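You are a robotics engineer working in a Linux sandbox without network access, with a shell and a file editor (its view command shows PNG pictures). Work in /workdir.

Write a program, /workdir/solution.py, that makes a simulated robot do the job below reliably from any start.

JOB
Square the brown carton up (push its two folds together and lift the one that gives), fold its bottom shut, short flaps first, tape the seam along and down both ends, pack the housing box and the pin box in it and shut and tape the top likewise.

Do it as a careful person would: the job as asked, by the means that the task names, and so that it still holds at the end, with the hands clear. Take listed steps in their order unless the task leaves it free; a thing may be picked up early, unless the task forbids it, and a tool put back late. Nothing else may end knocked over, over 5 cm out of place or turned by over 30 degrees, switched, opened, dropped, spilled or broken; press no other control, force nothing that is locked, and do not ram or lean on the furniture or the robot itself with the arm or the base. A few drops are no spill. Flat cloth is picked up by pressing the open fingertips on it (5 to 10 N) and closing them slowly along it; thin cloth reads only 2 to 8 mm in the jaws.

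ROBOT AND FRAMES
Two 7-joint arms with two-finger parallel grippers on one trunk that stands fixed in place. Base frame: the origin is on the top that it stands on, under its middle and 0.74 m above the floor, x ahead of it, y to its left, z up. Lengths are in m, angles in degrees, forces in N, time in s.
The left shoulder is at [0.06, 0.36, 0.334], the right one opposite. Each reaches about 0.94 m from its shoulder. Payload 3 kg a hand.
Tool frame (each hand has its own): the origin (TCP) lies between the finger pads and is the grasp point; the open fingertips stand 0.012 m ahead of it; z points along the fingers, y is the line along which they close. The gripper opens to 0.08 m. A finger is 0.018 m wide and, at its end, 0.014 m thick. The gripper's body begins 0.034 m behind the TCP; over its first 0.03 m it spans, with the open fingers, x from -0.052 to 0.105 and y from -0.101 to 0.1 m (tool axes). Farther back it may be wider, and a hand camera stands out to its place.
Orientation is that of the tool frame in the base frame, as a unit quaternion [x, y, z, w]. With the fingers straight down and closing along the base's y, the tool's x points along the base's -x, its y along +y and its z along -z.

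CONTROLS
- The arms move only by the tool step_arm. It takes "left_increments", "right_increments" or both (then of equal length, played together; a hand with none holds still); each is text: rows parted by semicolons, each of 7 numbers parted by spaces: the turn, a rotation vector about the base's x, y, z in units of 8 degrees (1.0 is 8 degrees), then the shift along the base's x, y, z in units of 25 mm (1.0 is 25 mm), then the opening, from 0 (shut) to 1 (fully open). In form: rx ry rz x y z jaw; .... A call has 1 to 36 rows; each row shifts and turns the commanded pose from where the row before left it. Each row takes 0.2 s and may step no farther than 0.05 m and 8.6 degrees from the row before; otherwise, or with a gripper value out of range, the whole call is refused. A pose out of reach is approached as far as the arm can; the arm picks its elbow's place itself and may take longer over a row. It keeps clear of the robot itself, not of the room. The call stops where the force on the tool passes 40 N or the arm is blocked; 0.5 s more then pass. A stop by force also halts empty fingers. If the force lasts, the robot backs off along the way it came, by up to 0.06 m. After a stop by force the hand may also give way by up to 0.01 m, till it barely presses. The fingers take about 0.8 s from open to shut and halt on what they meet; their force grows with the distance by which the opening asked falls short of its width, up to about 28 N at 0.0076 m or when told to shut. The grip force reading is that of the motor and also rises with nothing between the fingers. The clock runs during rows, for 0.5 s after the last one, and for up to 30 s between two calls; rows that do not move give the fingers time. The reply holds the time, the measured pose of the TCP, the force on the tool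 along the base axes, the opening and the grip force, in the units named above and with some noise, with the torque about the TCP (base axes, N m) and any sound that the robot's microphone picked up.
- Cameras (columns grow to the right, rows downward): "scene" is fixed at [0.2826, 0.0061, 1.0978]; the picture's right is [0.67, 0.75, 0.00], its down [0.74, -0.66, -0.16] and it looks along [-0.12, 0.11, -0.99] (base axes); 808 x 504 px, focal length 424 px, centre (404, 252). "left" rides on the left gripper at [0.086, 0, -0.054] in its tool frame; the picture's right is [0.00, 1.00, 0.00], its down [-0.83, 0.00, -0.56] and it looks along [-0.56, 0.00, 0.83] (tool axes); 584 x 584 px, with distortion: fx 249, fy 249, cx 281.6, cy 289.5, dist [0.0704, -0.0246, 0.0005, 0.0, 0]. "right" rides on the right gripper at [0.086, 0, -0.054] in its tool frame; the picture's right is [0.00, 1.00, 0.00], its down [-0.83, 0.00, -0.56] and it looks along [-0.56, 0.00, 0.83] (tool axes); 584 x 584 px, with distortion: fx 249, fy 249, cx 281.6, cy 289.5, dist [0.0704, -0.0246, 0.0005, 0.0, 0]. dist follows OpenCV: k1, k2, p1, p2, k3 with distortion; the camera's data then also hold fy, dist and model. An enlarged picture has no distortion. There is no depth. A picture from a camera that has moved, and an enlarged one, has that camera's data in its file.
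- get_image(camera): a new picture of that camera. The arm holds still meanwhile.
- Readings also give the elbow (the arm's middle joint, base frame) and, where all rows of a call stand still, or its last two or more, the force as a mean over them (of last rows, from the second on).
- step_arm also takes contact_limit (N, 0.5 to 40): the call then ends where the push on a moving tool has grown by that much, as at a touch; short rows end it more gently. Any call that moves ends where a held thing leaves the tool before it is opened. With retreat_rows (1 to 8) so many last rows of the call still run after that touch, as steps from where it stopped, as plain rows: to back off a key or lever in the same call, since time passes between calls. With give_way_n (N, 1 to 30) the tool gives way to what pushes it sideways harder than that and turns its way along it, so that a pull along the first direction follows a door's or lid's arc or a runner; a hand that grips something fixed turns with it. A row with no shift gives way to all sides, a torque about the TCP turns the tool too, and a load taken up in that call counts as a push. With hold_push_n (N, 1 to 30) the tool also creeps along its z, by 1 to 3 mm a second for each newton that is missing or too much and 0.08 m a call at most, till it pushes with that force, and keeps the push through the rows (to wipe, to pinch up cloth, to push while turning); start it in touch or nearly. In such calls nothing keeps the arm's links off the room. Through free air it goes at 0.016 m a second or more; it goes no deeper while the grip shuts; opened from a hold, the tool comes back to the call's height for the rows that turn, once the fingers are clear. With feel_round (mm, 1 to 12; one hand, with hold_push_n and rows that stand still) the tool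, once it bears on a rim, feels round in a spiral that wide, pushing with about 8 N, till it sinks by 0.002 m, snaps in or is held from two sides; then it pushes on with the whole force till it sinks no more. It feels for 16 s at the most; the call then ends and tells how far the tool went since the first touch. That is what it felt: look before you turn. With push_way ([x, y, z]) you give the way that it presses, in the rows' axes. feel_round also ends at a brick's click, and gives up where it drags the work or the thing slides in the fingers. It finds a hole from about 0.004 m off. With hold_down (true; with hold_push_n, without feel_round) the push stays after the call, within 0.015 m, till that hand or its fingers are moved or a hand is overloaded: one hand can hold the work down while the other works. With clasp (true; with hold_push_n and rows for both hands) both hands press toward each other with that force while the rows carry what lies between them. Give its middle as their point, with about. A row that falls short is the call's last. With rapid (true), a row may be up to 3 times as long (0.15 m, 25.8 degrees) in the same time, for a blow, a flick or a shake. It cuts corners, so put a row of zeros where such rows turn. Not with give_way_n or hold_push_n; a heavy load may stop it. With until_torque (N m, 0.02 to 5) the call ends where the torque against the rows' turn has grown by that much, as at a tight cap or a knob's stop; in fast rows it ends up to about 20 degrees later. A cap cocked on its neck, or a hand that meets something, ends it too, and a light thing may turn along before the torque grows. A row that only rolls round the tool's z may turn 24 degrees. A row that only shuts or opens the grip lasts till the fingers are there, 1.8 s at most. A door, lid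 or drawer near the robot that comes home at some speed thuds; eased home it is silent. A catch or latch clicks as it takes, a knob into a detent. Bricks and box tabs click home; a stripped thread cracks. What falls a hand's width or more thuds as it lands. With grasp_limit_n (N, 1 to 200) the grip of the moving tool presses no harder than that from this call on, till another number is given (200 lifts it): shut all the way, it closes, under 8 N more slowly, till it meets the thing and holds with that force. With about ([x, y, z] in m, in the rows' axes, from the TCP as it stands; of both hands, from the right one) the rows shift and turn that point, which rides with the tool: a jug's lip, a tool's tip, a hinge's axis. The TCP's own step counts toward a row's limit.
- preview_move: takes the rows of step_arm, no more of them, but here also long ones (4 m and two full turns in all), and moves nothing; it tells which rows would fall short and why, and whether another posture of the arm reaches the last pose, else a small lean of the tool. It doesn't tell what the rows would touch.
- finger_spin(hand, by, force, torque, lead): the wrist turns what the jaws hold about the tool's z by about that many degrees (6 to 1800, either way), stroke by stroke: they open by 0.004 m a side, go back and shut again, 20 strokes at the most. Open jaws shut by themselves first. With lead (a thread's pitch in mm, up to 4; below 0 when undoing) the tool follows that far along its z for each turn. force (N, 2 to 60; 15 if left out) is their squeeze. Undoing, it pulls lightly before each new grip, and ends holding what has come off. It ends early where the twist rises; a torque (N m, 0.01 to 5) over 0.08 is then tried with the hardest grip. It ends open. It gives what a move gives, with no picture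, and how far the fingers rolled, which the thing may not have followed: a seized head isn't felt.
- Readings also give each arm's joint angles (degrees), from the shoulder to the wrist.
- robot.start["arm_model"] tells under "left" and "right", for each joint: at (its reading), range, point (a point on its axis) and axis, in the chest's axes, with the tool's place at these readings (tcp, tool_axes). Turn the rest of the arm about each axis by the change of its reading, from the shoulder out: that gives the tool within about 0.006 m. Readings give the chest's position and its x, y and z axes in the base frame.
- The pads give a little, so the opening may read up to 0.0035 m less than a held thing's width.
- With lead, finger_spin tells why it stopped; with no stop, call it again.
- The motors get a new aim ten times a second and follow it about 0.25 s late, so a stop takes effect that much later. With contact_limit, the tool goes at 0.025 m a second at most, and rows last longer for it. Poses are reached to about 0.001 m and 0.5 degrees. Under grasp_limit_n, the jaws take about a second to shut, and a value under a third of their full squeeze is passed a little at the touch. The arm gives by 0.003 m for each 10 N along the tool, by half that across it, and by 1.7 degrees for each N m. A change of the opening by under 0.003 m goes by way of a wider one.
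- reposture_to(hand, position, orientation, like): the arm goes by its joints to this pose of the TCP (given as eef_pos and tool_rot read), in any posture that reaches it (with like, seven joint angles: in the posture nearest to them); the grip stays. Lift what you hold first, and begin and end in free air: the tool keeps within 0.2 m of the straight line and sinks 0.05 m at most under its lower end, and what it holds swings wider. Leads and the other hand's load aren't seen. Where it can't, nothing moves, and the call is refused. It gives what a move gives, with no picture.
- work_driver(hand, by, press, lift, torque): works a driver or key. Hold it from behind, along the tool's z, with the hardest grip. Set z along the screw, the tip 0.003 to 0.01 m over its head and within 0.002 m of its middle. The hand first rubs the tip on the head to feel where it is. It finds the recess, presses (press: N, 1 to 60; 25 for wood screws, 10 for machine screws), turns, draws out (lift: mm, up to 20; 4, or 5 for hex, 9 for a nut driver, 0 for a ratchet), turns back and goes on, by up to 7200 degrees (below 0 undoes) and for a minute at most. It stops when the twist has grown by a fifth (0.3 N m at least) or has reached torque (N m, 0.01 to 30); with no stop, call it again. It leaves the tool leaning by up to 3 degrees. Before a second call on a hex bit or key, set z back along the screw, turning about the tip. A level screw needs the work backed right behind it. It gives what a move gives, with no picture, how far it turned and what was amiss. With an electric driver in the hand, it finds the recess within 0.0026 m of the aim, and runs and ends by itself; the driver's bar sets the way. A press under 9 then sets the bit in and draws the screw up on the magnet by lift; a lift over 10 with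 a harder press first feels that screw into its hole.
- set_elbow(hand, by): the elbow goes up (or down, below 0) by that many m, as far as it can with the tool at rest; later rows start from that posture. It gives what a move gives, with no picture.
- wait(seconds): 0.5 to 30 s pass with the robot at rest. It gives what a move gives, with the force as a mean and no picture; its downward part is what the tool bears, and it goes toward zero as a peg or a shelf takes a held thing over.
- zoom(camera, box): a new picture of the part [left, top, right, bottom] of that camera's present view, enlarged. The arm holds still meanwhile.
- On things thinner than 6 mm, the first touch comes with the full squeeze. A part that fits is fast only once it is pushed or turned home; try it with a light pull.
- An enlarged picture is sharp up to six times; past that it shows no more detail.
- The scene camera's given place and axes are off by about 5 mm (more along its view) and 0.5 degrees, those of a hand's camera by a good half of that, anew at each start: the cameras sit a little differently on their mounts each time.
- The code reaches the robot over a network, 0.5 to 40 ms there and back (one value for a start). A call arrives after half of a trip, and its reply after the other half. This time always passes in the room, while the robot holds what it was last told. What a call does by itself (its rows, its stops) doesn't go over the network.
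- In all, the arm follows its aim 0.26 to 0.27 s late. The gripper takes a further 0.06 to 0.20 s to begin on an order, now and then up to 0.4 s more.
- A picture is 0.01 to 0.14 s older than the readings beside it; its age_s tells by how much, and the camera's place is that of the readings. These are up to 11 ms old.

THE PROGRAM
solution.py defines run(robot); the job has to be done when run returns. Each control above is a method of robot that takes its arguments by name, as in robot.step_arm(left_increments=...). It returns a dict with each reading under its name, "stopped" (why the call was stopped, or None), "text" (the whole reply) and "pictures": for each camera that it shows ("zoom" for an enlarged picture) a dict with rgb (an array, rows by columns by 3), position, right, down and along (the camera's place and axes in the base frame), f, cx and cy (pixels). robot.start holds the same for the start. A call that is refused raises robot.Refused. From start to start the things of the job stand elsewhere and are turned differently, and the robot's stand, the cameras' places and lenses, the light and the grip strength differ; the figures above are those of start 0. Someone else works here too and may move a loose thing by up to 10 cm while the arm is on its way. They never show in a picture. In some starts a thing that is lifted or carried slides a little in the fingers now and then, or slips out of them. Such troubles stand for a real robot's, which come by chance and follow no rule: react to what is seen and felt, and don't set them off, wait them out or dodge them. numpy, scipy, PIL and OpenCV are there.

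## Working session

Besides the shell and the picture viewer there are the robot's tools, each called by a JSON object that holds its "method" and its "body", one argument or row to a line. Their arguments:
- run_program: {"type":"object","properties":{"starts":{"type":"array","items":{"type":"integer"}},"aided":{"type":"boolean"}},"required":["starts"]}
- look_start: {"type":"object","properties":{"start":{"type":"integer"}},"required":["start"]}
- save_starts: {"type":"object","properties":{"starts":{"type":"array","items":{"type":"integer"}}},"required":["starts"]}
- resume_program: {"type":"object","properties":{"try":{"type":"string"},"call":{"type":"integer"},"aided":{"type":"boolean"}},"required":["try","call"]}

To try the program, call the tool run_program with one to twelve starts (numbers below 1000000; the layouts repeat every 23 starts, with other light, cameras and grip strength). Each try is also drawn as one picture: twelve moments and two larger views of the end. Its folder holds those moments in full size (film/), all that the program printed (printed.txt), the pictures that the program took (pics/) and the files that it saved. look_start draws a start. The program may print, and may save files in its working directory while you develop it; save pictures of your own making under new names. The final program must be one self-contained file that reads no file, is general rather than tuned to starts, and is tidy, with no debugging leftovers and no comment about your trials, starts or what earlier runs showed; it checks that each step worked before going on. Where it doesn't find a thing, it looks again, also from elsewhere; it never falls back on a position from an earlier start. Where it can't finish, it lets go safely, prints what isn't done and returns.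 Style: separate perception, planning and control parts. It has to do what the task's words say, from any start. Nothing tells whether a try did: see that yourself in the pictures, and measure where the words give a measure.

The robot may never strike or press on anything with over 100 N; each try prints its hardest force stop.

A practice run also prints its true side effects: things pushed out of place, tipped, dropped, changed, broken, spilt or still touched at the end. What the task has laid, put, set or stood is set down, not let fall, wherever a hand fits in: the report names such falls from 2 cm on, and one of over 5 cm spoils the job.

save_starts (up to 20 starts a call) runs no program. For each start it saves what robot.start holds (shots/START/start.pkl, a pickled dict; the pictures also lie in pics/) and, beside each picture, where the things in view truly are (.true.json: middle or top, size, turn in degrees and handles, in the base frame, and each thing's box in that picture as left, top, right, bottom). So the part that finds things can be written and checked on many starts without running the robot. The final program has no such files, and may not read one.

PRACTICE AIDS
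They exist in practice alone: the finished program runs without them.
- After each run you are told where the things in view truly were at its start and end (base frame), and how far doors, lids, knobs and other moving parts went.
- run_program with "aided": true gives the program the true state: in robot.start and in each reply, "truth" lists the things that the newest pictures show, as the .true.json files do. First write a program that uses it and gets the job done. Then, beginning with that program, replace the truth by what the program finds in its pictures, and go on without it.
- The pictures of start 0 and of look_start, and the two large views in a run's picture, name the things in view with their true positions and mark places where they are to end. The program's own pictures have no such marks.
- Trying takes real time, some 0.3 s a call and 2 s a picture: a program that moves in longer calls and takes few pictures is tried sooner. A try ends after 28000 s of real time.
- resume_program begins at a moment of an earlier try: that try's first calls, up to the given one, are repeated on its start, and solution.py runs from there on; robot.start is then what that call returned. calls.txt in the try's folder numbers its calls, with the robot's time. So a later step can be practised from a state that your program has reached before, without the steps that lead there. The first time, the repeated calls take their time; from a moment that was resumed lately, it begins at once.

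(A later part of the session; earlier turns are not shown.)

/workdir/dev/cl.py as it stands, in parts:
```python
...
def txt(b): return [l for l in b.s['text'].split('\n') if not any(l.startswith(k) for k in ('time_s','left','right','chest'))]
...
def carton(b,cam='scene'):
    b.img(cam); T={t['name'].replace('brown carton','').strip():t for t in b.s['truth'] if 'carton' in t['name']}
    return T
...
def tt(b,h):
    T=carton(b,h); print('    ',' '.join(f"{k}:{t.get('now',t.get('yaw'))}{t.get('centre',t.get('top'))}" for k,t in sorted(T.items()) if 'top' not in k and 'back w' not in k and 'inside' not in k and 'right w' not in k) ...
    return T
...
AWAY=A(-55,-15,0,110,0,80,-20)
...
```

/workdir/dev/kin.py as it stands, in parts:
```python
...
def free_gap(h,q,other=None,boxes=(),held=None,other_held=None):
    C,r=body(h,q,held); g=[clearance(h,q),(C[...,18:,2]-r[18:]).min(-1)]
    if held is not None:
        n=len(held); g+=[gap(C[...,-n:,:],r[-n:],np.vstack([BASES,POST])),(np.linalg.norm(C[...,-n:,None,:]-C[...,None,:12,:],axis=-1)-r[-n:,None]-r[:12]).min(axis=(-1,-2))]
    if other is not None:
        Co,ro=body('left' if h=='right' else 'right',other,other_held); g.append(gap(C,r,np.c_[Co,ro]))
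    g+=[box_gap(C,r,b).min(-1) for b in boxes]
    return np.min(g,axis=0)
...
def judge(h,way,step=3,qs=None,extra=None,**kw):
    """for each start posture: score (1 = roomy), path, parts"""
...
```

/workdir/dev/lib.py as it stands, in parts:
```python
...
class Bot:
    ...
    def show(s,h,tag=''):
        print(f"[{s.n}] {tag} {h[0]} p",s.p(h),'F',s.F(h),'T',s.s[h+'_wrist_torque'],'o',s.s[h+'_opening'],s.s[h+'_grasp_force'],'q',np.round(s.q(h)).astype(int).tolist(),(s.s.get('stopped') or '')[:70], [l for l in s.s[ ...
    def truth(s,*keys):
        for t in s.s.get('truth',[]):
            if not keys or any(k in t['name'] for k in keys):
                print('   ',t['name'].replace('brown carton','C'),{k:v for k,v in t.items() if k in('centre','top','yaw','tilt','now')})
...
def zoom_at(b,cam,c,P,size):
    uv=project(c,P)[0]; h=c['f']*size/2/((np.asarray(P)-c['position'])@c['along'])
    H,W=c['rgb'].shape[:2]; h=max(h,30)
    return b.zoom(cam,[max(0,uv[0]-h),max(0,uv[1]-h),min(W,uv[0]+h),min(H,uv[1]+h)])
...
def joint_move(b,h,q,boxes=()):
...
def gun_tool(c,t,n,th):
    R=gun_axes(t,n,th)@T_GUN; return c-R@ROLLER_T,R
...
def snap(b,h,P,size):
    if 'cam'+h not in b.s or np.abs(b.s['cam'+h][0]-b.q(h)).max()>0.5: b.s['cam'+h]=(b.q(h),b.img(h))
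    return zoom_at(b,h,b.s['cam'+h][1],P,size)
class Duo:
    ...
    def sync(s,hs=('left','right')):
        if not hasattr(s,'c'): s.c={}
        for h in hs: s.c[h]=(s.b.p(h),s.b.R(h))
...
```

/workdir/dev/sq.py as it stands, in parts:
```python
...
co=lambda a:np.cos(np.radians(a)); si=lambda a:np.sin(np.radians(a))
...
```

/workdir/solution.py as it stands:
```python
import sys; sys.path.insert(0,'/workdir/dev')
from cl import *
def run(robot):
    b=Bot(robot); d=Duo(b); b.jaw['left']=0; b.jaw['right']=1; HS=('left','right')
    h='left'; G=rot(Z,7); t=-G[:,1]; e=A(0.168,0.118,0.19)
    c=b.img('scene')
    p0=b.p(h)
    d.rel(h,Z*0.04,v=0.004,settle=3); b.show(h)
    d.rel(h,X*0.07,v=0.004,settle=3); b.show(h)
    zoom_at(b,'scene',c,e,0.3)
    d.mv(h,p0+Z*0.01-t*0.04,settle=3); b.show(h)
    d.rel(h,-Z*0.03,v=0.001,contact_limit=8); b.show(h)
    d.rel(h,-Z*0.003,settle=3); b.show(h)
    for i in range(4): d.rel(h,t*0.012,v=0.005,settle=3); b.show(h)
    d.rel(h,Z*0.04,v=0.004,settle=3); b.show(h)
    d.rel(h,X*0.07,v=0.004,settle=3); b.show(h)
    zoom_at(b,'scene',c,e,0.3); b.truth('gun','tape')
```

View /workdir/view/a.png

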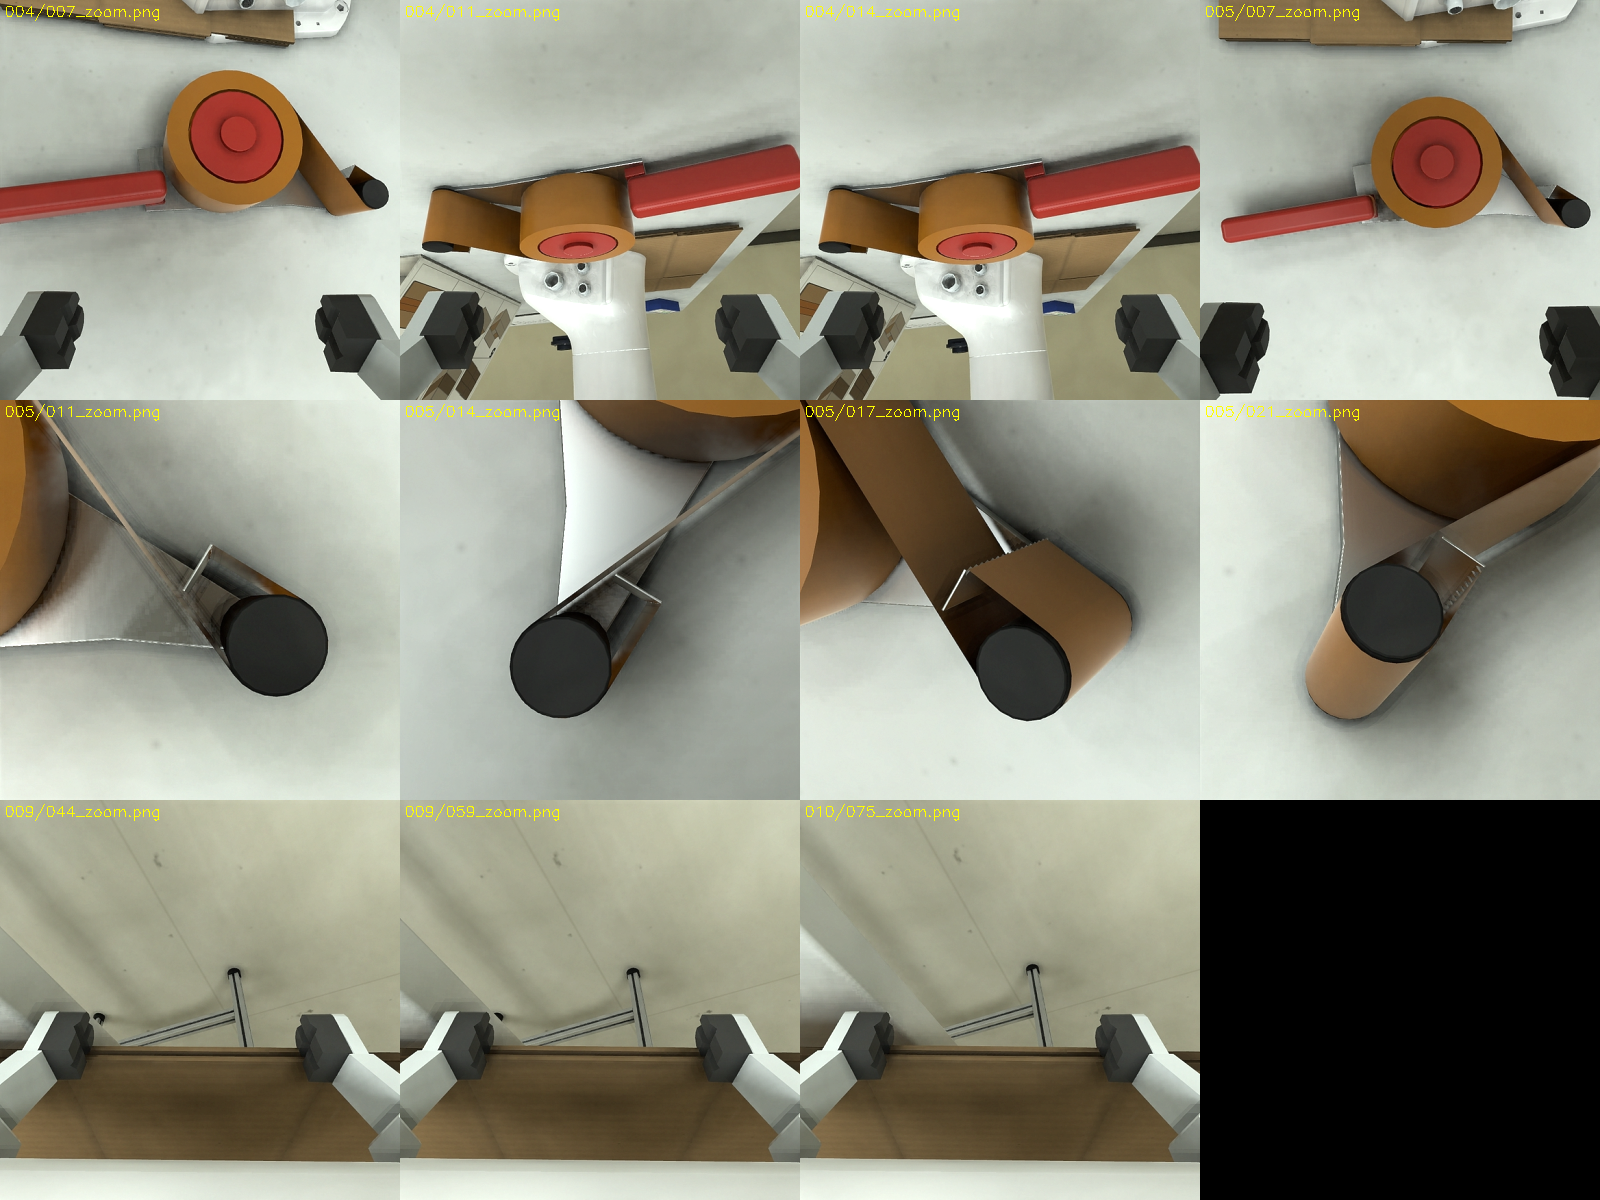

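```bash
cd /workdir; cat runs/018_start0/solution.py runs/019_start0/solution.py | cut -c1-220; python dev/sheet.py 3 -c 3 -h 520 -n zoom
```

```text
import sys; sys.path.insert(0,'/workdir/dev')
from lib import *
def run(robot):
    b=Bot(robot); HELD['left']=GUN_HELD
    t=-Y; n=Z; c=A(0.24,0.08,0.014+0.012)
    b.mv('left',*gun_tool(c+Z*0.01,t,n,60),settle=4); b.show('left')
    oth=kin.track('left',b.q('left'),kin.interp([gun_tool(c,t,n,60),gun_tool(c+t*0.1,t,n,60)],v=0.05))
    aim(b,'right',c+t*0.03,[A(x,y,z) for x in (0.1,0.15,0.4) for y in (0.0,-0.1,-0.15) for z in (0.06,0.1,0.15)],others=oth)
    snap(b,'right',c+Z*0.02,0.15)
    b.rel('left',-Z*0.03,v=0.002,contact_limit=3); b.show('left')
    def st(d): 
        b.up(robot.step_arm(left_increments=f'0 0 0 {d[0]/.025} {d[1]/.025} {d[2]/.025} 0;'+'0 0 0 0 0 0 0;'*2+'0 0 0 0 0 0 0')); b.show('left')
    for i in range(8):
        st(-Z*0.0015)
        if b.F('left')[2]>3: break
    snap(b,'right',c+Z*0.02,0.15)
    for i in range(10):
        st(t*0.008)
        if i in(1,4,9): snap(b,'right',c+t*0.008*i+Z*0.02,0.17)
    b.truth('gun')
import sys; sys.path.insert(0,'/workdir/dev')
from lib import *
def run(robot):
    b=Bot(robot); HELD['left']=GUN_HELD
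    t=-Y; n=Z; c=A(0.24,0.08,0.014+0.012)
    def st(d,k=1): 
        b.up(robot.step_arm(left_increments=f'0 0 0 {d[0]/.025} {d[1]/.025} {d[2]/.025} 0;'*k+'0 0 0 0 0 0 0;'*2+'0 0 0 0 0 0 0')); b.show('left')
    for th,f,d in ((85,16,0.01),(85,10,-0.01),(125,3,0.005)):
        b.mv('left',*gun_tool(c+Z*0.012,t,n,th),settle=4); b.show('left')
        b.rel('left',-Z*0.03,v=0.002,contact_limit=3); b.show('left')
        for i in range(8):
            st(-Z*0.0015)
            if b.F('left')[2]>f: break
        b.wait(2)
        st(t*d,4)
        snap(b,'right',c+t*d*2+Z*0.02,0.17)
        st(Z*0.005,5)
        snap(b,'right',c+t*d*2+Z*0.02,0.17)
/workdir/runs/003_start13 6
```

View /workdir/view/a.png

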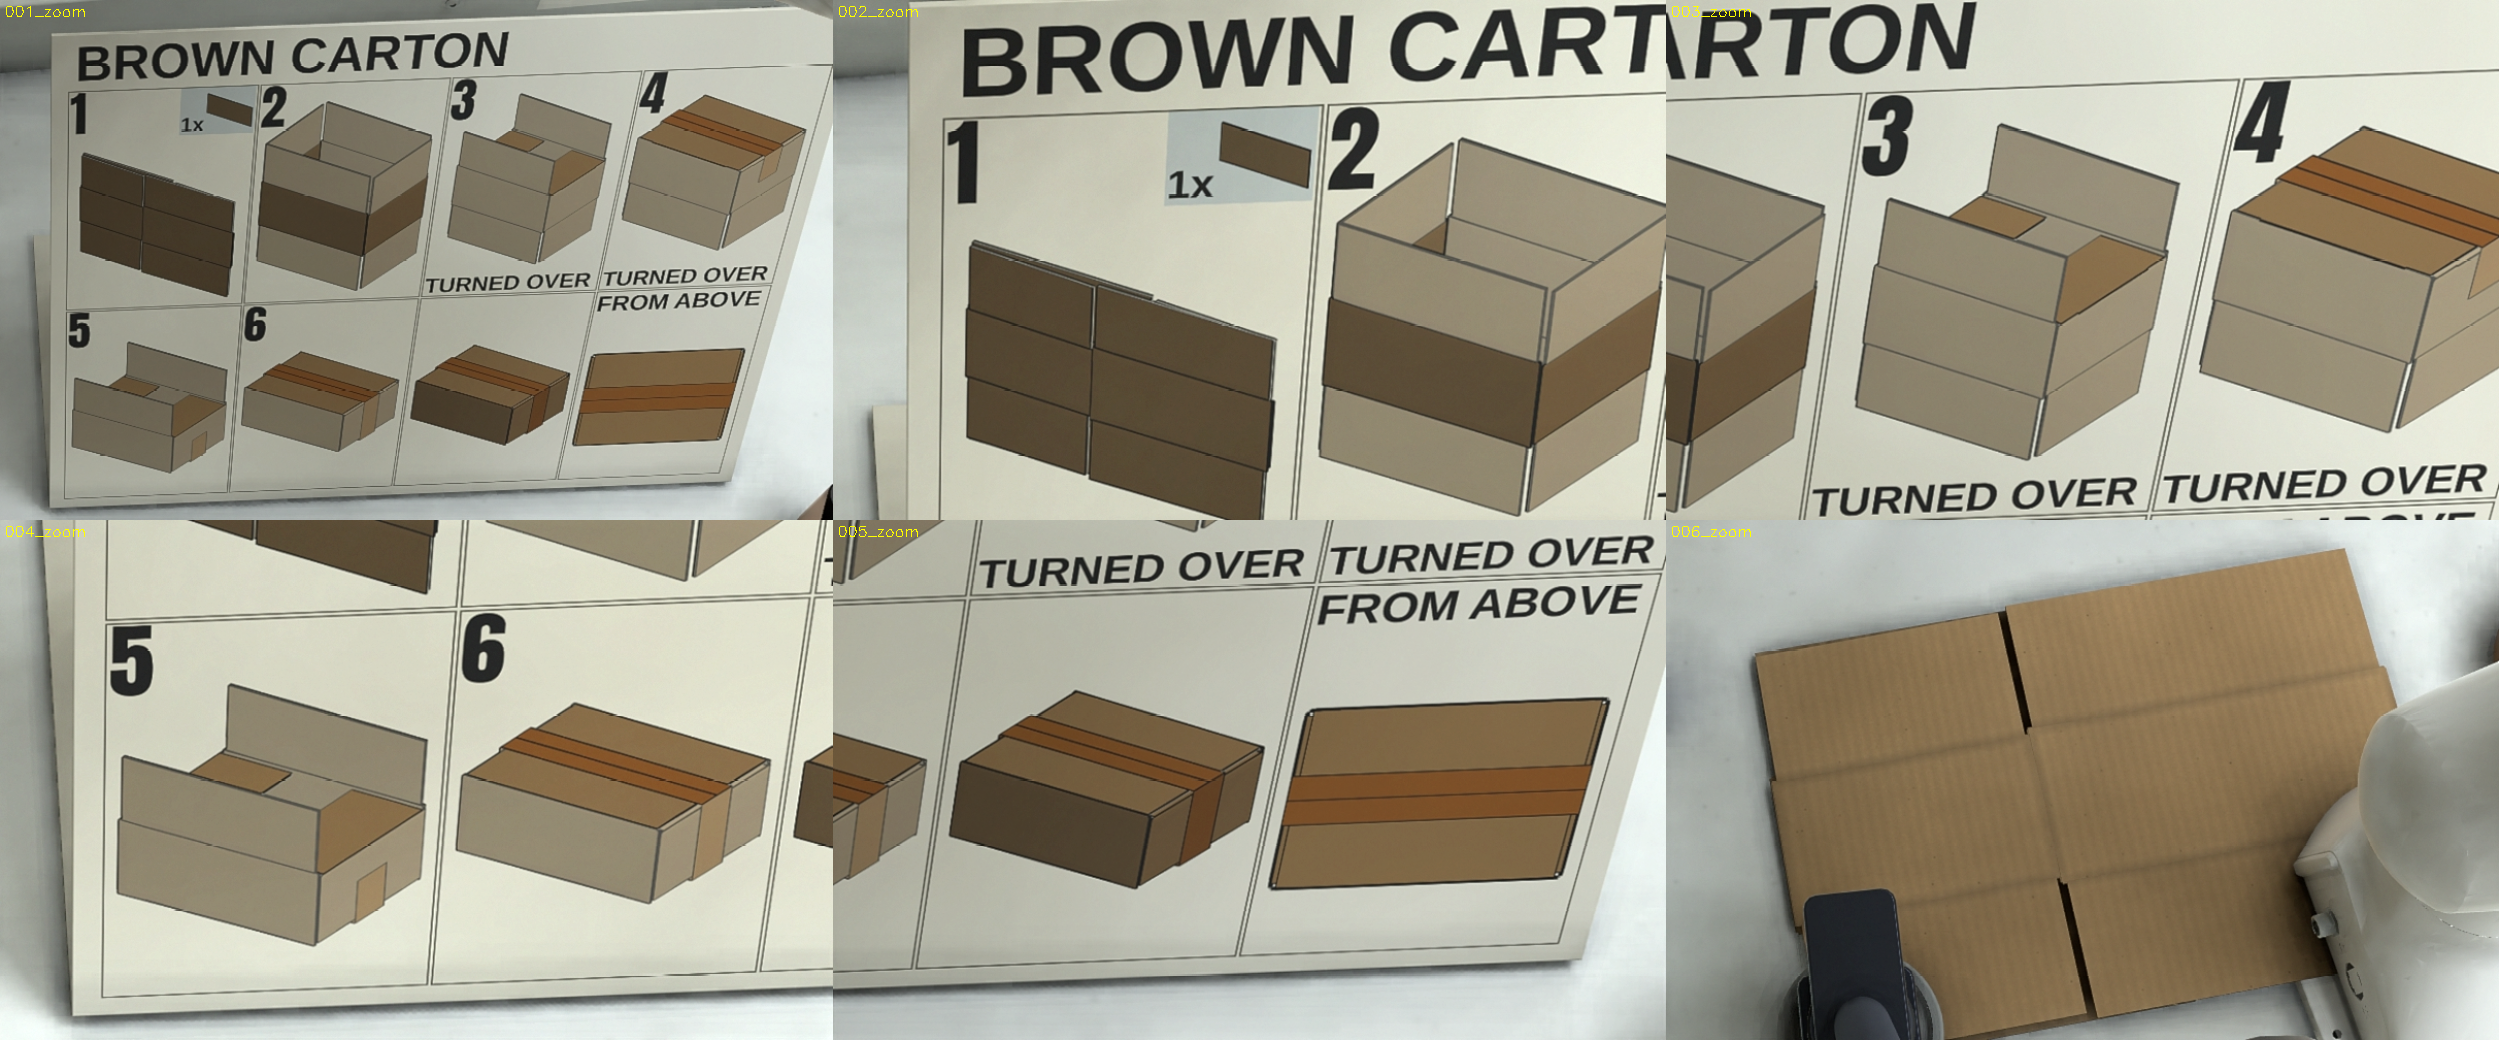

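```bash
cd /workdir; wc -l runs/037_start0/calls.txt; cat > solution.py <<'E'
import sys; sys.path.insert(0,'/workdir/dev')
from cl import *
def run(robot):
    b=Bot(robot); d=Duo(b); b.jaw['left']=0; b.jaw['right']=1; HELD['left']=GUN_HELD
    h='left'; G=rot(Z,7); t=-G[:,1]; e=A(0.168,0.118,0.19)
    box=[(A(0.183,0.0,0.12),G,A(0.1,0.135,0.125))]
    d.rel(h,A(0.15,0.1,0.05)); b.show(h)
    aim(b,h,e-Z*0.04,[A(x,y,z) for x in (0.35,0.45) for y in (0.3,0.4) for z in (0.2,0.3)],boxes=box)
    snap(b,h,e-Z*0.04,0.3)
E
```

```text
342 runs/037_start0/calls.txt
```

{"method": "resume_program", "body": {
  "try": "037_start0",
  "call": 342,
  "aided": true
}}

```text
start 0: the program ran to its end; ended at 613 s after 4 calls; force stops 0; side effects: dp carton back bottom is still touched; dp carton front bottom is still touched; dp gun is still touched; picture: runs/038_start0/film.png
truly, at the start (base frame, m): housing box middle [0.196, -0.172, 0.015], turned -57.0 degrees; brown carton inside top [0.16, 0.165, 0.089], turned 90.0 degrees; pin box middle [0.043, -0.122, 0.02], turned -80.0 degrees; brown carton back bottom flap middle [0.209, 0.335, 0.012], turned to 0.0 degrees (shut 90.0, open 0.0)
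truly, at the end (base frame, m): brown carton middle [0.269, 0.007, 0.136], turned 97.0 degrees; brown carton inside top [0.183, -0.004, 0.181], turned 97.0 degrees; pin box middle [0.03, -0.178, 0.02], turned -116.0 degrees; brown carton left bottom flap middle [0.193, -0.081, 0.18], turned to 93.6 degrees (shut 90.0, open 0.0); red tape gun middle [0.373, 0.271, 0.182], turned -147.0 degrees; brown carton left wall middle [0.198, -0.124, 0.136], turned to 89.0 degrees (shut 90.0, open 0.0); brown carton front bottom flap middle [0.226, 0.001, 0.191], turned to 83.8 degrees (shut 90.0, open 0.0); brown carton back bottom flap middle [0.139, -0.007, 0.189], turned to 87.4 degrees (shut 90.0, open 0.0); brown carton back wall middle [0.096, -0.013, 0.136], turned to 91.0 degrees (shut 90.0, open 0.0); brown carton right bottom flap middle [0.172, 0.075, 0.183], turned to 89.6 degrees (shut 90.0, open 0.0); brown carton left top flap middle [0.198, -0.123, 0.046], turned to 0.3 degrees (shut 90.0, open 0.0); brown carton front top flap middle [0.273, 0.007, 0.043], turned to -5.8 degrees (shut 90.0, open 0.0); brown carton right wall middle [0.167, 0.118, 0.136], turned to 89.0 degrees (shut 90.0, open 0.0)
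truly, parts that move: brown carton back bottom flap turns from 90 (shut) to 0 (open) degrees: 0 at the start, 0 to 90.3 on the way, 87.4 at the end; brown carton left bottom flap turns from 90 (shut) to 0 (open) degrees: 93.6 at the start, 93.6 to 93.6 on the way, 93.6 at the end; brown carton left wall turns from 90 (shut) to 0 (open) degrees: 88.9 at the start, 88.9 to 89 on the way, 89 at the end; brown carton front bottom flap turns from 90 (shut) to 0 (open) degrees: 86.2 at the start, 83.8 to 86.7 on the way, 83.8 at the end; brown carton back wall turns from 90 (shut) to 0 (open) degrees: 91.1 at the start, 91 to 91.1 on the way, 91 at the end; brown carton right bottom flap turns from 90 (shut) to 0 (open) degrees: 89.7 at the start, 89.6 to 90 on the way, 89.6 at the end; brown carton left top flap turns from 90 (shut) to 0 (open) degrees: 0.3 at the start, 0.3 to 0.3 on the way, 0.3 at the end; brown carton front top flap turns from 90 (shut) to 0 (open) degrees: -6.1 at the start, -6.1 to -5.8 on the way, -5.8 at the end
[1]  l p [0.3826 0.2292 0.4559] F [ 0.1  0.4 -4.8] T [0.01, -0.02, 0.0] o 0.0219 28.0 q [-4, 12, 12, 105, 32, 149, 14]  
aim [0.45 0.3  0.3 ] 0.077 [-15.  32.  10. 118.  33. 124.  21.]
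```

```bash
cd /workdir; python dev/sheet.py . -c 3 -h 500
```

```text
/workdir/runs/038_start0 3
```

View /workdir/view/a.png

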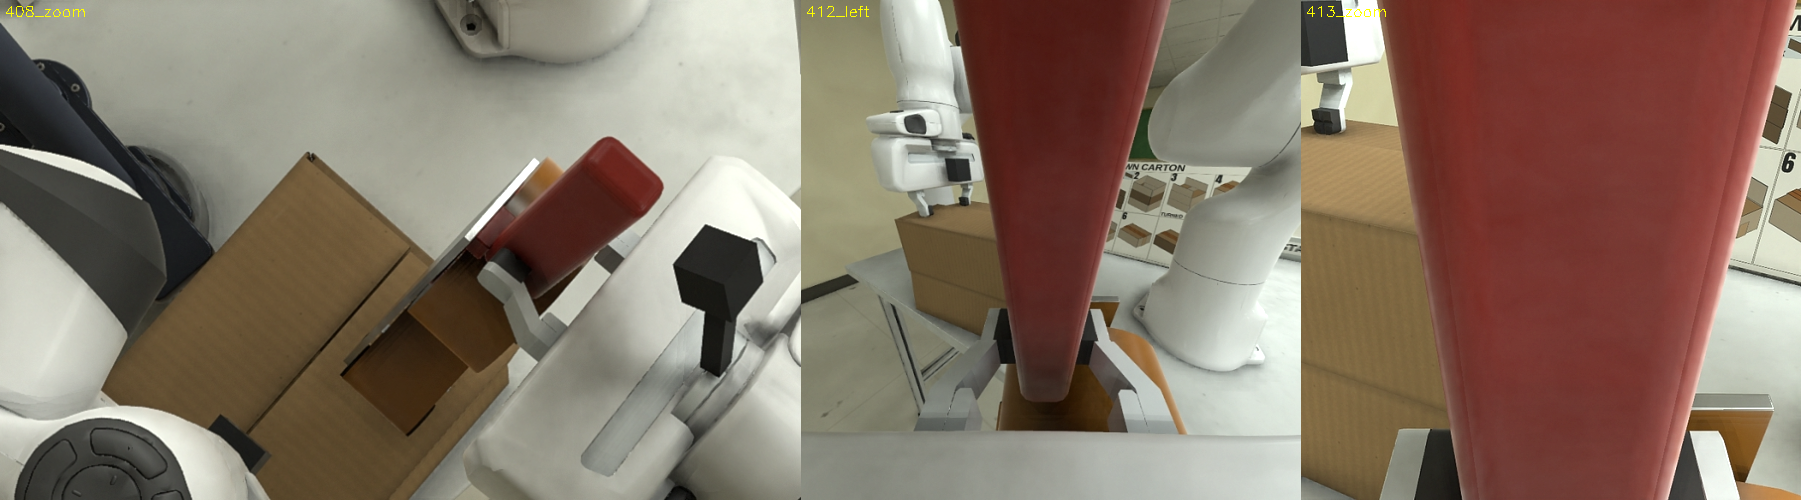

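```bash
cd /workdir; cat > solution.py <<'E'
import sys; sys.path.insert(0,'/workdir/dev')
from cl import *
def run(robot):
    b=Bot(robot); d=Duo(b); b.jaw['left']=0; b.jaw['right']=1; HELD['left']=GUN_HELD
    h='left'; G=rot(Z,7); t=-G[:,1]; e=A(0.168,0.118,0.19)
    d.mv(h,b.p(h)+A(0.0,-0.03,0),rot(Z,-30)@b.R(h)); b.show(h)
    snap(b,h,e-Z*0.04,0.3)
E
```

```text
(no output)
```

{"method": "resume_program", "body": {
  "try": "038_start0",
  "call": 346,
  "aided": true
}}

```text
start 0: the program ran to its end; ended at 615 s after 3 calls; force stops 0; side effects: dp carton back bottom is still touched; dp carton front bottom is still touched; dp gun is still touched; picture: runs/039_start0/film.png
truly, at the start (base frame, m): housing box middle [0.196, -0.172, 0.015], turned -57.0 degrees; brown carton inside top [0.16, 0.165, 0.089], turned 90.0 degrees; pin box middle [0.043, -0.122, 0.02], turned -80.0 degrees; brown carton back bottom flap middle [0.209, 0.335, 0.012], turned to 0.0 degrees (shut 90.0, open 0.0)
truly, at the end (base frame, m): brown carton middle [0.269, 0.007, 0.136], turned 97.0 degrees; housing box middle [0.15, 0.78, 0.015], turned 0.0 degrees; brown carton inside top [0.183, -0.004, 0.181], turned 97.0 degrees; pin box middle [0.03, -0.178, 0.02], turned -116.0 degrees; brown carton left bottom flap middle [0.193, -0.081, 0.18], turned to 93.6 degrees (shut 90.0, open 0.0); red tape gun middle [0.38, 0.249, 0.181], turned -176.0 degrees; brown carton left wall middle [0.198, -0.124, 0.136], turned to 89.0 degrees (shut 90.0, open 0.0); brown carton front bottom flap middle [0.226, 0.001, 0.191], turned to 83.8 degrees (shut 90.0, open 0.0); brown carton back bottom flap middle [0.139, -0.007, 0.189], turned to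 87.4 degrees (shut 90.0, open 0.0); brown carton back wall middle [0.096, -0.013, 0.136], turned to 91.0 degrees (shut 90.0, open 0.0); brown carton right bottom flap middle [0.172, 0.075, 0.183], turned to 89.6 degrees (shut 90.0, open 0.0); brown carton left top flap middle [0.198, -0.123, 0.046], turned to 0.3 degrees (shut 90.0, open 0.0); brown carton front top flap middle [0.273, 0.008, 0.043], turned to -5.8 degrees (shut 90.0, open 0.0); brown carton right wall middle [0.167, 0.118, 0.136], turned to 89.0 degrees (shut 90.0, open 0.0); brown carton right top flap middle [0.167, 0.118, 0.046], turned to 0.6 degrees (shut 90.0, open 0.0)
truly, parts that move: brown carton back bottom flap turns from 90 (shut) to 0 (open) degrees: 0 at the start, 0 to 87.6 on the way, 87.4 at the end; brown carton left bottom flap turns from 90 (shut) to 0 (open) degrees: 93.6 at the start, 93.6 to 93.6 on the way, 93.6 at the end; brown carton left wall turns from 90 (shut) to 0 (open) degrees: 89 at the start, 89 to 89 on the way, 89 at the end; brown carton front bottom flap turns from 90 (shut) to 0 (open) degrees: 84.2 at the start, 83.8 to 84.2 on the way, 83.8 at the end; brown carton back wall turns from 90 (shut) to 0 (open) degrees: 91 at the start, 91 to 91 on the way, 91 at the end; brown carton right bottom flap turns from 90 (shut) to 0 (open) degrees: 89.6 at the start, 89.6 to 89.6 on the way, 89.6 at the end; brown carton left top flap turns from 90 (shut) to 0 (open) degrees: 0.3 at the start, 0.3 to 0.3 on the way, 0.3 at the end; brown carton front top flap turns from 90 (shut) to 0 (open) degrees: -5.8 at the start, -5.8 to -5.8 on the way, -5.8 at the end
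[1]  l p [0.3932 0.2331 0.2244] F [-0.8  0.  -4.9] T [-0.06, -0.09, 0.01] o 0.0217 27.4 q [-6, 40, 17, 105, 17, 133, 20]
```

```bash
cd /workdir; python dev/sheet.py . -c 3 -h 400
```

```text
/workdir/runs/039_start0 3
```

View /workdir/view/a.png

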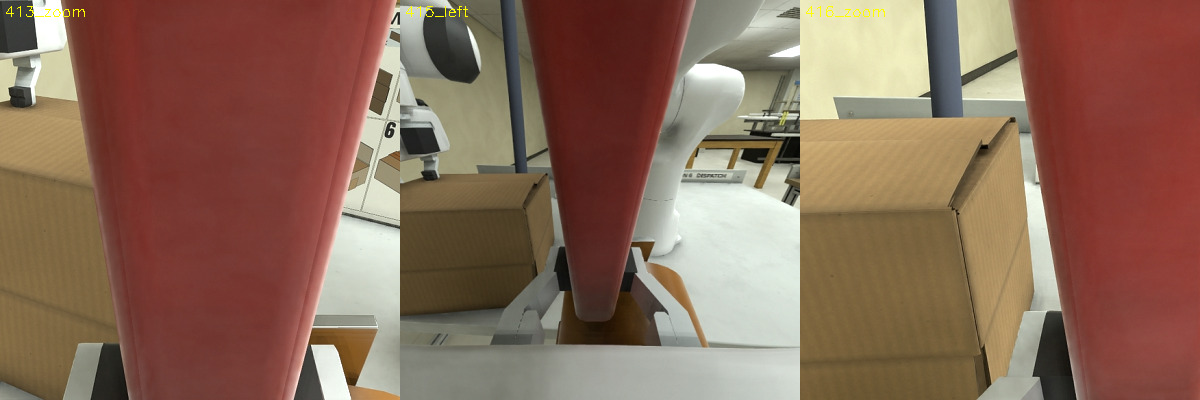

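```bash
cd /workdir
cat >> dev/cl.py <<'E'
def held_extra(h,other=None):
    def f(S): return (kin.free_gap(h,S,held=GUN_HELD,other=other).min(1)/0.03)[:,None]
    return f
def raw(b,h,d,k=1,still=3,**kw):
    return b.up(b.r.step_arm(**{h+'_increments':'; '.join([f'0 0 0 {d[0]/.025:.5f} {d[1]/.025:.5f} {d[2]/.025:.5f} {b.jaw[h]}']*k+[f'0 0 0 0 0 0 {b.jaw[h]}']*still)},**kw))
E
cat > solution.py <<'E'
import sys; sys.path.insert(0,'/workdir/dev')
from cl import *
def run(robot):
    b=Bot(robot); d=Duo(b); b.jaw['left']=0; b.jaw['right']=1; HELD['left']=GUN_HELD
    d.rel('left',A(0.06,0.03,0))
    h='right'; d.mv(h,b.p(h)+A(-0.006,-0.01,-0.002),rot(Z,-12)@b.R(h),v=0.003,w=2,settle=3); b.show(h)
    raw(b,h,Z*0,1,12,hold_push_n=25,hold_down=True); b.show(h); d.sync()
    T=tt(b,h); G=rot(Z,T['']['yaw']-90); C=np.array(T['']['centre'])-G[:,0]*0.088; C[2]=0.191
    h='left'; t=-G[:,1]; e=C-t*0.124
    c=b.img('scene')
    for th,F in ((75,8),(75,16),(110,10),(45,10)):
        w=[gun_tool(e-t*0.04-Z*0.05,Z,-t,th),gun_tool(e-t*0.012-Z*0.05,Z,-t,th),gun_tool(e-t*0.012-Z*0.02,Z,-t,th)]
        o=kin.judge(h,[(b.p(h),b.R(h))]+w,qs=[b.q(h)],extra=held_extra(h,b.q('right'))); print(th,F,kin.say(o))
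        if o[0][0]<-0.3: continue
        d.go(left=w[0],v=0.01); d.go(left=gun_tool(e-t*0.016-Z*0.05,Z,-t,th),v=0.01,settle=2)
        for i in range(14):
            raw(b,h,t*0.002)
            if b.F(h)@-t>F: break
        b.show(h); raw(b,h,Z*0.004,6); b.show(h); b.show('right')
        raw(b,h,-t*0.005,8); b.show(h); d.sync()
        zoom_at(b,'scene',c,e,0.25)
    b.truth('gun')
E
```

```text
(no output)
```

{"method": "resume_program", "body": {
  "try": "036_start0",
  "call": 310,
  "aided": true
}}

```text
start 0: the program ran to its end; ended at 615 s after 41 calls; force stops 0; side effects: dp carton back bottom is still touched; dp carton front bottom is still touched; dp gun is still touched; picture: runs/040_start0/film.png
truly, at the start (base frame, m): housing box middle [0.196, -0.172, 0.015], turned -57.0 degrees; brown carton inside top [0.16, 0.165, 0.089], turned 90.0 degrees; pin box middle [0.043, -0.122, 0.02], turned -80.0 degrees; brown carton back bottom flap middle [0.209, 0.335, 0.012], turned to 0.0 degrees (shut 90.0, open 0.0)
truly, at the end (base frame, m): brown carton middle [0.273, -0.014, 0.136], turned 90.0 degrees; brown carton inside top [0.186, -0.014, 0.179], turned 90.0 degrees; pin box middle [0.03, -0.178, 0.02], turned -116.0 degrees; brown carton left bottom flap middle [0.188, -0.09, 0.179], turned to 93.6 degrees (shut 90.0, open 0.0); red tape gun middle [0.184, 0.276, 0.226], turned -91.0 degrees; brown carton left wall middle [0.186, -0.133, 0.135], turned to 87.7 degrees (shut 90.0, open 0.0); brown carton front bottom flap middle [0.23, -0.014, 0.186], turned to 90.3 degrees (shut 90.0, open 0.0); brown carton back bottom flap middle [0.143, -0.008, 0.185], turned to 90.3 degrees (shut 90.0, open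 0.0); brown carton back wall middle [0.1, -0.008, 0.134], turned to 92.3 degrees (shut 90.0, open 0.0); brown carton left top flap middle [0.187, -0.133, 0.045], turned to 0.3 degrees (shut 90.0, open 0.0); brown carton right bottom flap middle [0.185, 0.068, 0.182], turned to 90.0 degrees (shut 90.0, open 0.0); brown carton front top flap middle [0.281, -0.014, 0.042], turned to -8.7 degrees (shut 90.0, open 0.0); brown carton right wall middle [0.187, 0.111, 0.135], turned to 87.7 degrees (shut 90.0, open 0.0)
truly, parts that move: brown carton back bottom flap turns from 90 (shut) to 0 (open) degrees: 0 at the start, 0 to 90.3 on the way, 90.3 at the end; brown carton left bottom flap turns from 90 (shut) to 0 (open) degrees: 93.7 at the start, 93.6 to 93.7 on the way, 93.6 at the end; brown carton front bottom flap turns from 90 (shut) to 0 (open) degrees: 77.1 at the start, 72.8 to 90.3 on the way, 90.3 at the end; brown carton left wall turns from 90 (shut) to 0 (open) degrees: 87.8 at the start, 87.7 to 87.9 on the way, 87.7 at the end; brown carton back wall turns from 90 (shut) to 0 (open) degrees: 92.2 at the start, 92.1 to 92.3 on the way, 92.3 at the end; brown carton right bottom flap turns from 90 (shut) to 0 (open) degrees: 89.6 at the start, 89.5 to 90 on the way, 90 at the end; brown carton left top flap turns from 90 (shut) to 0 (open) degrees: 0.3 at the start, 0.3 to 0.3 on the way, 0.3 at the end; brown carton front top flap turns from 90 (shut) to 0 (open) degrees: -5.3 at the start, -8.7 to -5.3 on the way, -8.7 at the end
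[2]  r p [ 0.1965 -0.0906  0.1992] F [ 2.7  1.  17. ] T [0.0, -0.31, 0.46] o 0.0799 0.1 q [9, -59, 65, 167, 59, 65, -67]  
[3]  r p [ 0.1968 -0.0906  0.1992] F [ 0.6 -1.1 24.3] T [-0.07, -0.26, 0.44] o 0.0799 0.0 q [9, -59, 65, 167, 58, 65, -66]  
     :90.0[0.274, -0.013, 0.136] backF:90.3[0.143, -0.006, 0.185] frontF:90.3[0.231, -0.013, 0.186] leftF:93.6[0.188, -0.088, 0.179] leftW:87.7[0.187, -0.131, 0.135] rightF:90.0[0.186, 0.069, 0.182]
75 8 1.11 [1.1 1.5 7.  1.5 1.1] [-6, 2, 8, 146, 13, 122, -23] -> [-7, 14, 14, 151, 7, 105, -70]
[10]  l p [0.1858 0.314  0.1568] F [ 0.5 12.4 -2.5] T [0.2, -0.01, -0.06] o 0.022 28.1 q [-7, 20, 13, 150, 5, 100, -70]  
[11]  l p [0.1854 0.3133 0.1801] F [ 0.   9.9 -4.2] T [0.62, -0.02, -0.07] o 0.022 27.8 q [-7, 15, 14, 151, 6, 104, -69]  ['heard: rip']
[11]  r p [ 0.1967 -0.0915  0.1992] F [-1.1 -4.4 24.7] T [-0.01, -0.28, 0.46] o 0.0799 0.1 q [9, -59, 64, 167, 58, 65, -66]  ['heard: rip']
[12]  l p [0.1867 0.3511 0.1811] F [ 2.2 -0.7 -4.8] T [0.24, -0.1, 0.03] o 0.022 27.9 q [-10, 14, 11, 151, 0, 104, -72]  
75 16 0.87 [1.1 1.5 6.9 1.5 0.9] [-10, 14, 11, 151, 0, 104, -72] -> [-7, 14, 14, 151, 7, 105, -70]
[19]  l p [0.1854 0.3126 0.1565] F [ 0.1 16.2 -3.5] T [0.33, 0.01, -0.19] o 0.022 28.4 q [-7, 20, 13, 150, 5, 100, -69]  
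[20]  l p [0.185  0.3115 0.1796] F [ 0.3 11.9 -5.3] T [0.79, -0.04, -0.1] o 0.0226 28.4 q [-7, 15, 14, 151, 6, 104, -69]  ['heard: rip']
[20]  r p [ 0.1965 -0.0921  0.1991] F [-0.3 -6.8 25.1] T [-0.06, -0.25, 0.52] o 0.0798 0.0 q [9, -59, 64, 167, 58, 65, -66]  ['heard: rip']
[21]  l p [0.1866 0.3489 0.1803] F [ 2.8 -1.3 -3.1] T [0.2, -0.11, 0.08] o 0.0224 28.2 q [-10, 15, 11, 151, 1, 104, -72]  
110 10 -1.75 [ 1.1 -0.1  6.5  1.5 -1.8] [-10, 15, 11, 151, 1, 104, -72] -> [-12, 38, 19, 144, 3, 89, -98]
45 10 0.92 [1.1 1.5 7.  1.5 0.9] [-10, 15, 11, 151, 1, 104, -72] -> [-3, -2, 15, 151, 14, 120, -38]
[38]  l p [0.1842 0.2566 0.2482] F [ 0.3  7.9 -3.5] T [1.06, -0.03, -0.04] o 0.0249 27.9 q [-1, 4, 16, 150, 17, 115, -35]  
[39]  l p [0.1843 0.2559 0.2725] F [-0.1  5.7 -4.5] T [1.0, -0.07, -0.02] o 0.0253 27.8 q [-1, 0, 16, 150, 18, 119, -35]  
[39]  r p [ 0.1966 -0.0918  0.1992] F [-0.5 -5.6 24.6] T [-0.07, -0.22, 0.36] o 0.0798 0.1 q [9, -59, 64, 167, 58, 65, -66]  
[40]  l p [0.1849 0.2945 0.2727] F [-0.4  0.  -4.2] T [0.14, 0.02, 0.02] o 0.0226 28.1 q [-4, -1, 13, 152, 11, 120, -40]  
    red tape gun {'centre': [0.184, 0.276, 0.226], 'yaw': -91.0, 'tilt': 91}
```

```bash
cd /workdir; head -8 runs/040*/printed.txt | cut -c1-300; python dev/sheet.py . -c 4 -h 400 -n zoom
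```

```text
[2]  r p [ 0.1965 -0.0906  0.1992] F [ 2.7  1.  17. ] T [0.0, -0.31, 0.46] o 0.0799 0.1 q [9, -59, 65, 167, 59, 65, -67]  
[3]  r p [ 0.1968 -0.0906  0.1992] F [ 0.6 -1.1 24.3] T [-0.07, -0.26, 0.44] o 0.0799 0.0 q [9, -59, 65, 167, 58, 65, -66]  
     :90.0[0.274, -0.013, 0.136] backF:90.3[0.143, -0.006, 0.185] frontF:90.3[0.231, -0.013, 0.186] leftF:93.6[0.188, -0.088, 0.179] leftW:87.7[0.187, -0.131, 0.135] rightF:90.0[0.186, 0.069, 0.182]
75 8 1.11 [1.1 1.5 7.  1.5 1.1] [-6, 2, 8, 146, 13, 122, -23] -> [-7, 14, 14, 151, 7, 105, -70]
[10]  l p [0.1858 0.314  0.1568] F [ 0.5 12.4 -2.5] T [0.2, -0.01, -0.06] o 0.022 28.1 q [-7, 20, 13, 150, 5, 100, -70]  
[11]  l p [0.1854 0.3133 0.1801] F [ 0.   9.9 -4.2] T [0.62, -0.02, -0.07] o 0.022 27.8 q [-7, 15, 14, 151, 6, 104, -69]  ['heard: rip']
[11]  r p [ 0.1967 -0.0915  0.1992] F [-1.1 -4.4 24.7] T [-0.01, -0.28, 0.46] o 0.0799 0.1 q [9, -59, 64, 167, 58, 65, -66]  ['heard: rip']
[12]  l p [0.1867 0.3511 0.1811] F [ 2.2 -0.7 -4.8] T [0.24, -0.1, 0.03] o 0.022 27.9 q [-10, 14, 11, 151, 0, 104, -72]  
/workdir/runs/040_start0 3
```

View /workdir/view/a.png

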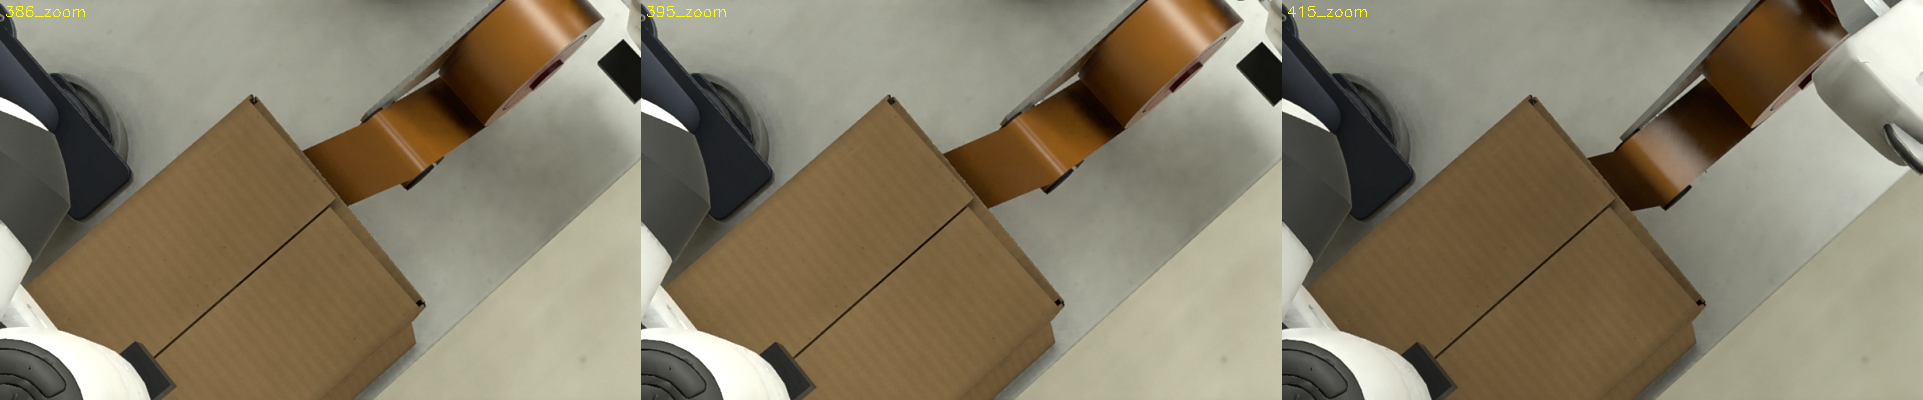

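```bash
cd /workdir
cat >> dev/cl.py <<'E'
def gp(e,t,s,z,psi):
    """roller centre s along t from the near top edge e, z above the top; handle elevation psi from -t"""
    return gun_tool(e+t*s+Z*z,t,Z,180-psi)
def heard(b): return [l for l in txt(b) if 'heard' in l or 'leant' in l or 'left the' in l]
def gs(b,h,e,t,tag=''):
    c=b.p(h)+b.R(h)@ROLLER_T-e; print(f'[{b.n}] {tag} s {c@t:.4f} z {c[2]:.4f} lat {c@np.cross(t,Z):.4f} Ft {b.F(h)@t:.1f} Fz {b.F(h)[2]+4:.1f} Fl {b.F(h)@np.cross(t,Z):.1f} o {b.s[h+"_opening"]}',[x[:90] for x in txt(b)])
def fl(b,cam='scene'):
    T=carton(b,cam); print('     ',{k:t.get('now') for k,t in T.items() if 'bottom' in k or k=='left wall'},T.get('inside'))
    return T
E
cd dev; cat > t.py <<'E'
from cl import *
h='left'; t=-Y; e=A(0.187,0.113,0.19); q=A(-7,15,14,151,6,104,-69)
W=[gp(e,t,-0.012,-0.025,15),gp(e,t,-0.012,0,35),gp(e,t,0,0.012,65),gp(e,t,0.1,0.012,80),gp(e,t,0.248,0.012,135),gp(e,t,0.26,0,155),gp(e,t,0.26,-0.06,155),gp(e,t,0.26,-0.06,120)]
for O in (A(0,-40,0,100,0,80,-20),A(0,-50,0,70,0,80,-20),A(-20,-40,0,90,0,80,-20),A(-90,0,0,110,0,80,-20),A(-90,20,0,100,0,80,-20),AWAY):
    o=kin.judge(h,W,qs=[q],extra=held_extra(h,O)); print(O,kin.say(o), kin.free_gap(h,o[0][1],held=GUN_HELD,other=O)[::6].round(3))
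E
python t.py
```

```text
[  0. -40.   0. 100.   0.  80. -20.] -0.40 [-0.4  1.5  3.1  1.4  1.1] [-7, 15, 14, 151, 6, 104, -70] -> [29, 42, 36, 93, 53, 102, 83] [0.045 0.046 0.045 0.036 0.044 0.051 0.075 0.074 0.073 0.079 0.089 0.102 0.101 0.087 0.062 0.045 0.038 0.045 0.048 0.041 0.051]
[  0. -50.   0.  70.   0.  80. -20.] -0.40 [-0.4  1.5  3.1  1.4  1.1] [-7, 15, 14, 151, 6, 104, -70] -> [29, 42, 36, 93, 53, 102, 83] [0.045 0.046 0.045 0.036 0.044 0.051 0.075 0.074 0.073 0.079 0.089 0.102 0.101 0.087 0.062 0.045 0.038 0.045 0.048 0.041 0.051]
[-20. -40.   0.  90.   0.  80. -20.] -0.40 [-0.4  1.5  3.1  1.4  0.7] [-7, 15, 14, 151, 6, 104, -70] -> [29, 42, 36, 93, 53, 102, 83] [0.045 0.046 0.045 0.036 0.044 0.051 0.075 0.074 0.073 0.079 0.089 0.102 0.101 0.072 0.046 0.025 0.022 0.032 0.04  0.02  0.034]
[-90.   0.   0. 110.   0.  80. -20.] -0.62 [-0.4  1.5  3.1  1.4 -0.6] [-7, 15, 14, 151, 6, 104, -70] -> [29, 42, 36, 93, 53, 102, 83] [ 0.045  0.046  0.045  0.036  0.044  0.051  0.075  0.074  0.073  0.079  0.089  0.102  0.101  0.088  0.053  0.011 -0.018 -0.012 -0.006 -0.004  0.039]
[-90.  20.   0. 100.   0.  80. -20.] -0.62 [-0.4  1.5  3.1  1.4 -0.6] [-7, 15, 14, 151, 6, 104, -70] -> [29, 42, 36, 93, 53, 102, 83] [ 0.045  0.046  0.045  0.036  0.044  0.051  0.075  0.074  0.073  0.079  0.089  0.102  0.101  0.088  0.053  0.011 -0.018 -0.012 -0.006 -0.004  0.039]
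[-55. -15.   0. 110.   0.  80. -20.] -0.40 [-0.4  1.5  3.1  1.4 -0.3] [-7, 15, 14, 151, 6, 104, -70] -> [29, 42, 36, 93, 53, 102, 83] [ 0.045  0.046  0.045  0.036  0.044  0.051  0.075  0.074  0.073  0.079  0.089  0.102  0.101  0.067  0.036  0.005 -0.009  0.005  0.009 -0.008  0.022]
```

```bash
cd /workdir; cat > solution.py <<'E'
import sys; sys.path.insert(0,'/workdir/dev')
from cl import *
def run(robot):
    b=Bot(robot); d=Duo(b); b.jaw['left']=0; b.jaw['right']=1; HELD['left']=GUN_HELD
    h='left'; t=-Y; e=A(0.187,0.113,0.19); c=b.img('scene')
    gs(b,h,e,t,'start')
    def go(s,z,psi,**kw): d.go(left=gp(e,t,s,z,psi),v=0.006,w=3,settle=3,**kw); gs(b,h,e,t,f'{psi}')
    go(-0.008,-0.006,25)
    for a in (0,30,60,90): go(-0.009*co(a),0.009*si(a)-0.002,30+a*35/90)
    zoom_at(b,'scene',c,e,0.3)
    for s in (0.02,0.05,0.09): go(s,0.010,65+s*100)
    zoom_at(b,'scene',c,e,0.3)
    d.sync(['right']); d.rel('right',Z*0.05,v=0.005,settle=3); gs(b,h,e,t,'released'); fl(b,'right')
    joint_move(b,'right',A(0,-40,0,100,0,80,-20),[(A(0.187,0,0.1),np.eye(3),A(0.1,0.13,0.1))]); gs(b,h,e,t,'away'); fl(b)
    for s,psi in ((0.13,85),(0.18,105),(0.22,120),(0.244,130)): go(s,0.010,psi)
    zoom_at(b,'scene',c,e+t*0.12,0.45); fl(b)
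E
```

```text
(no output)
```

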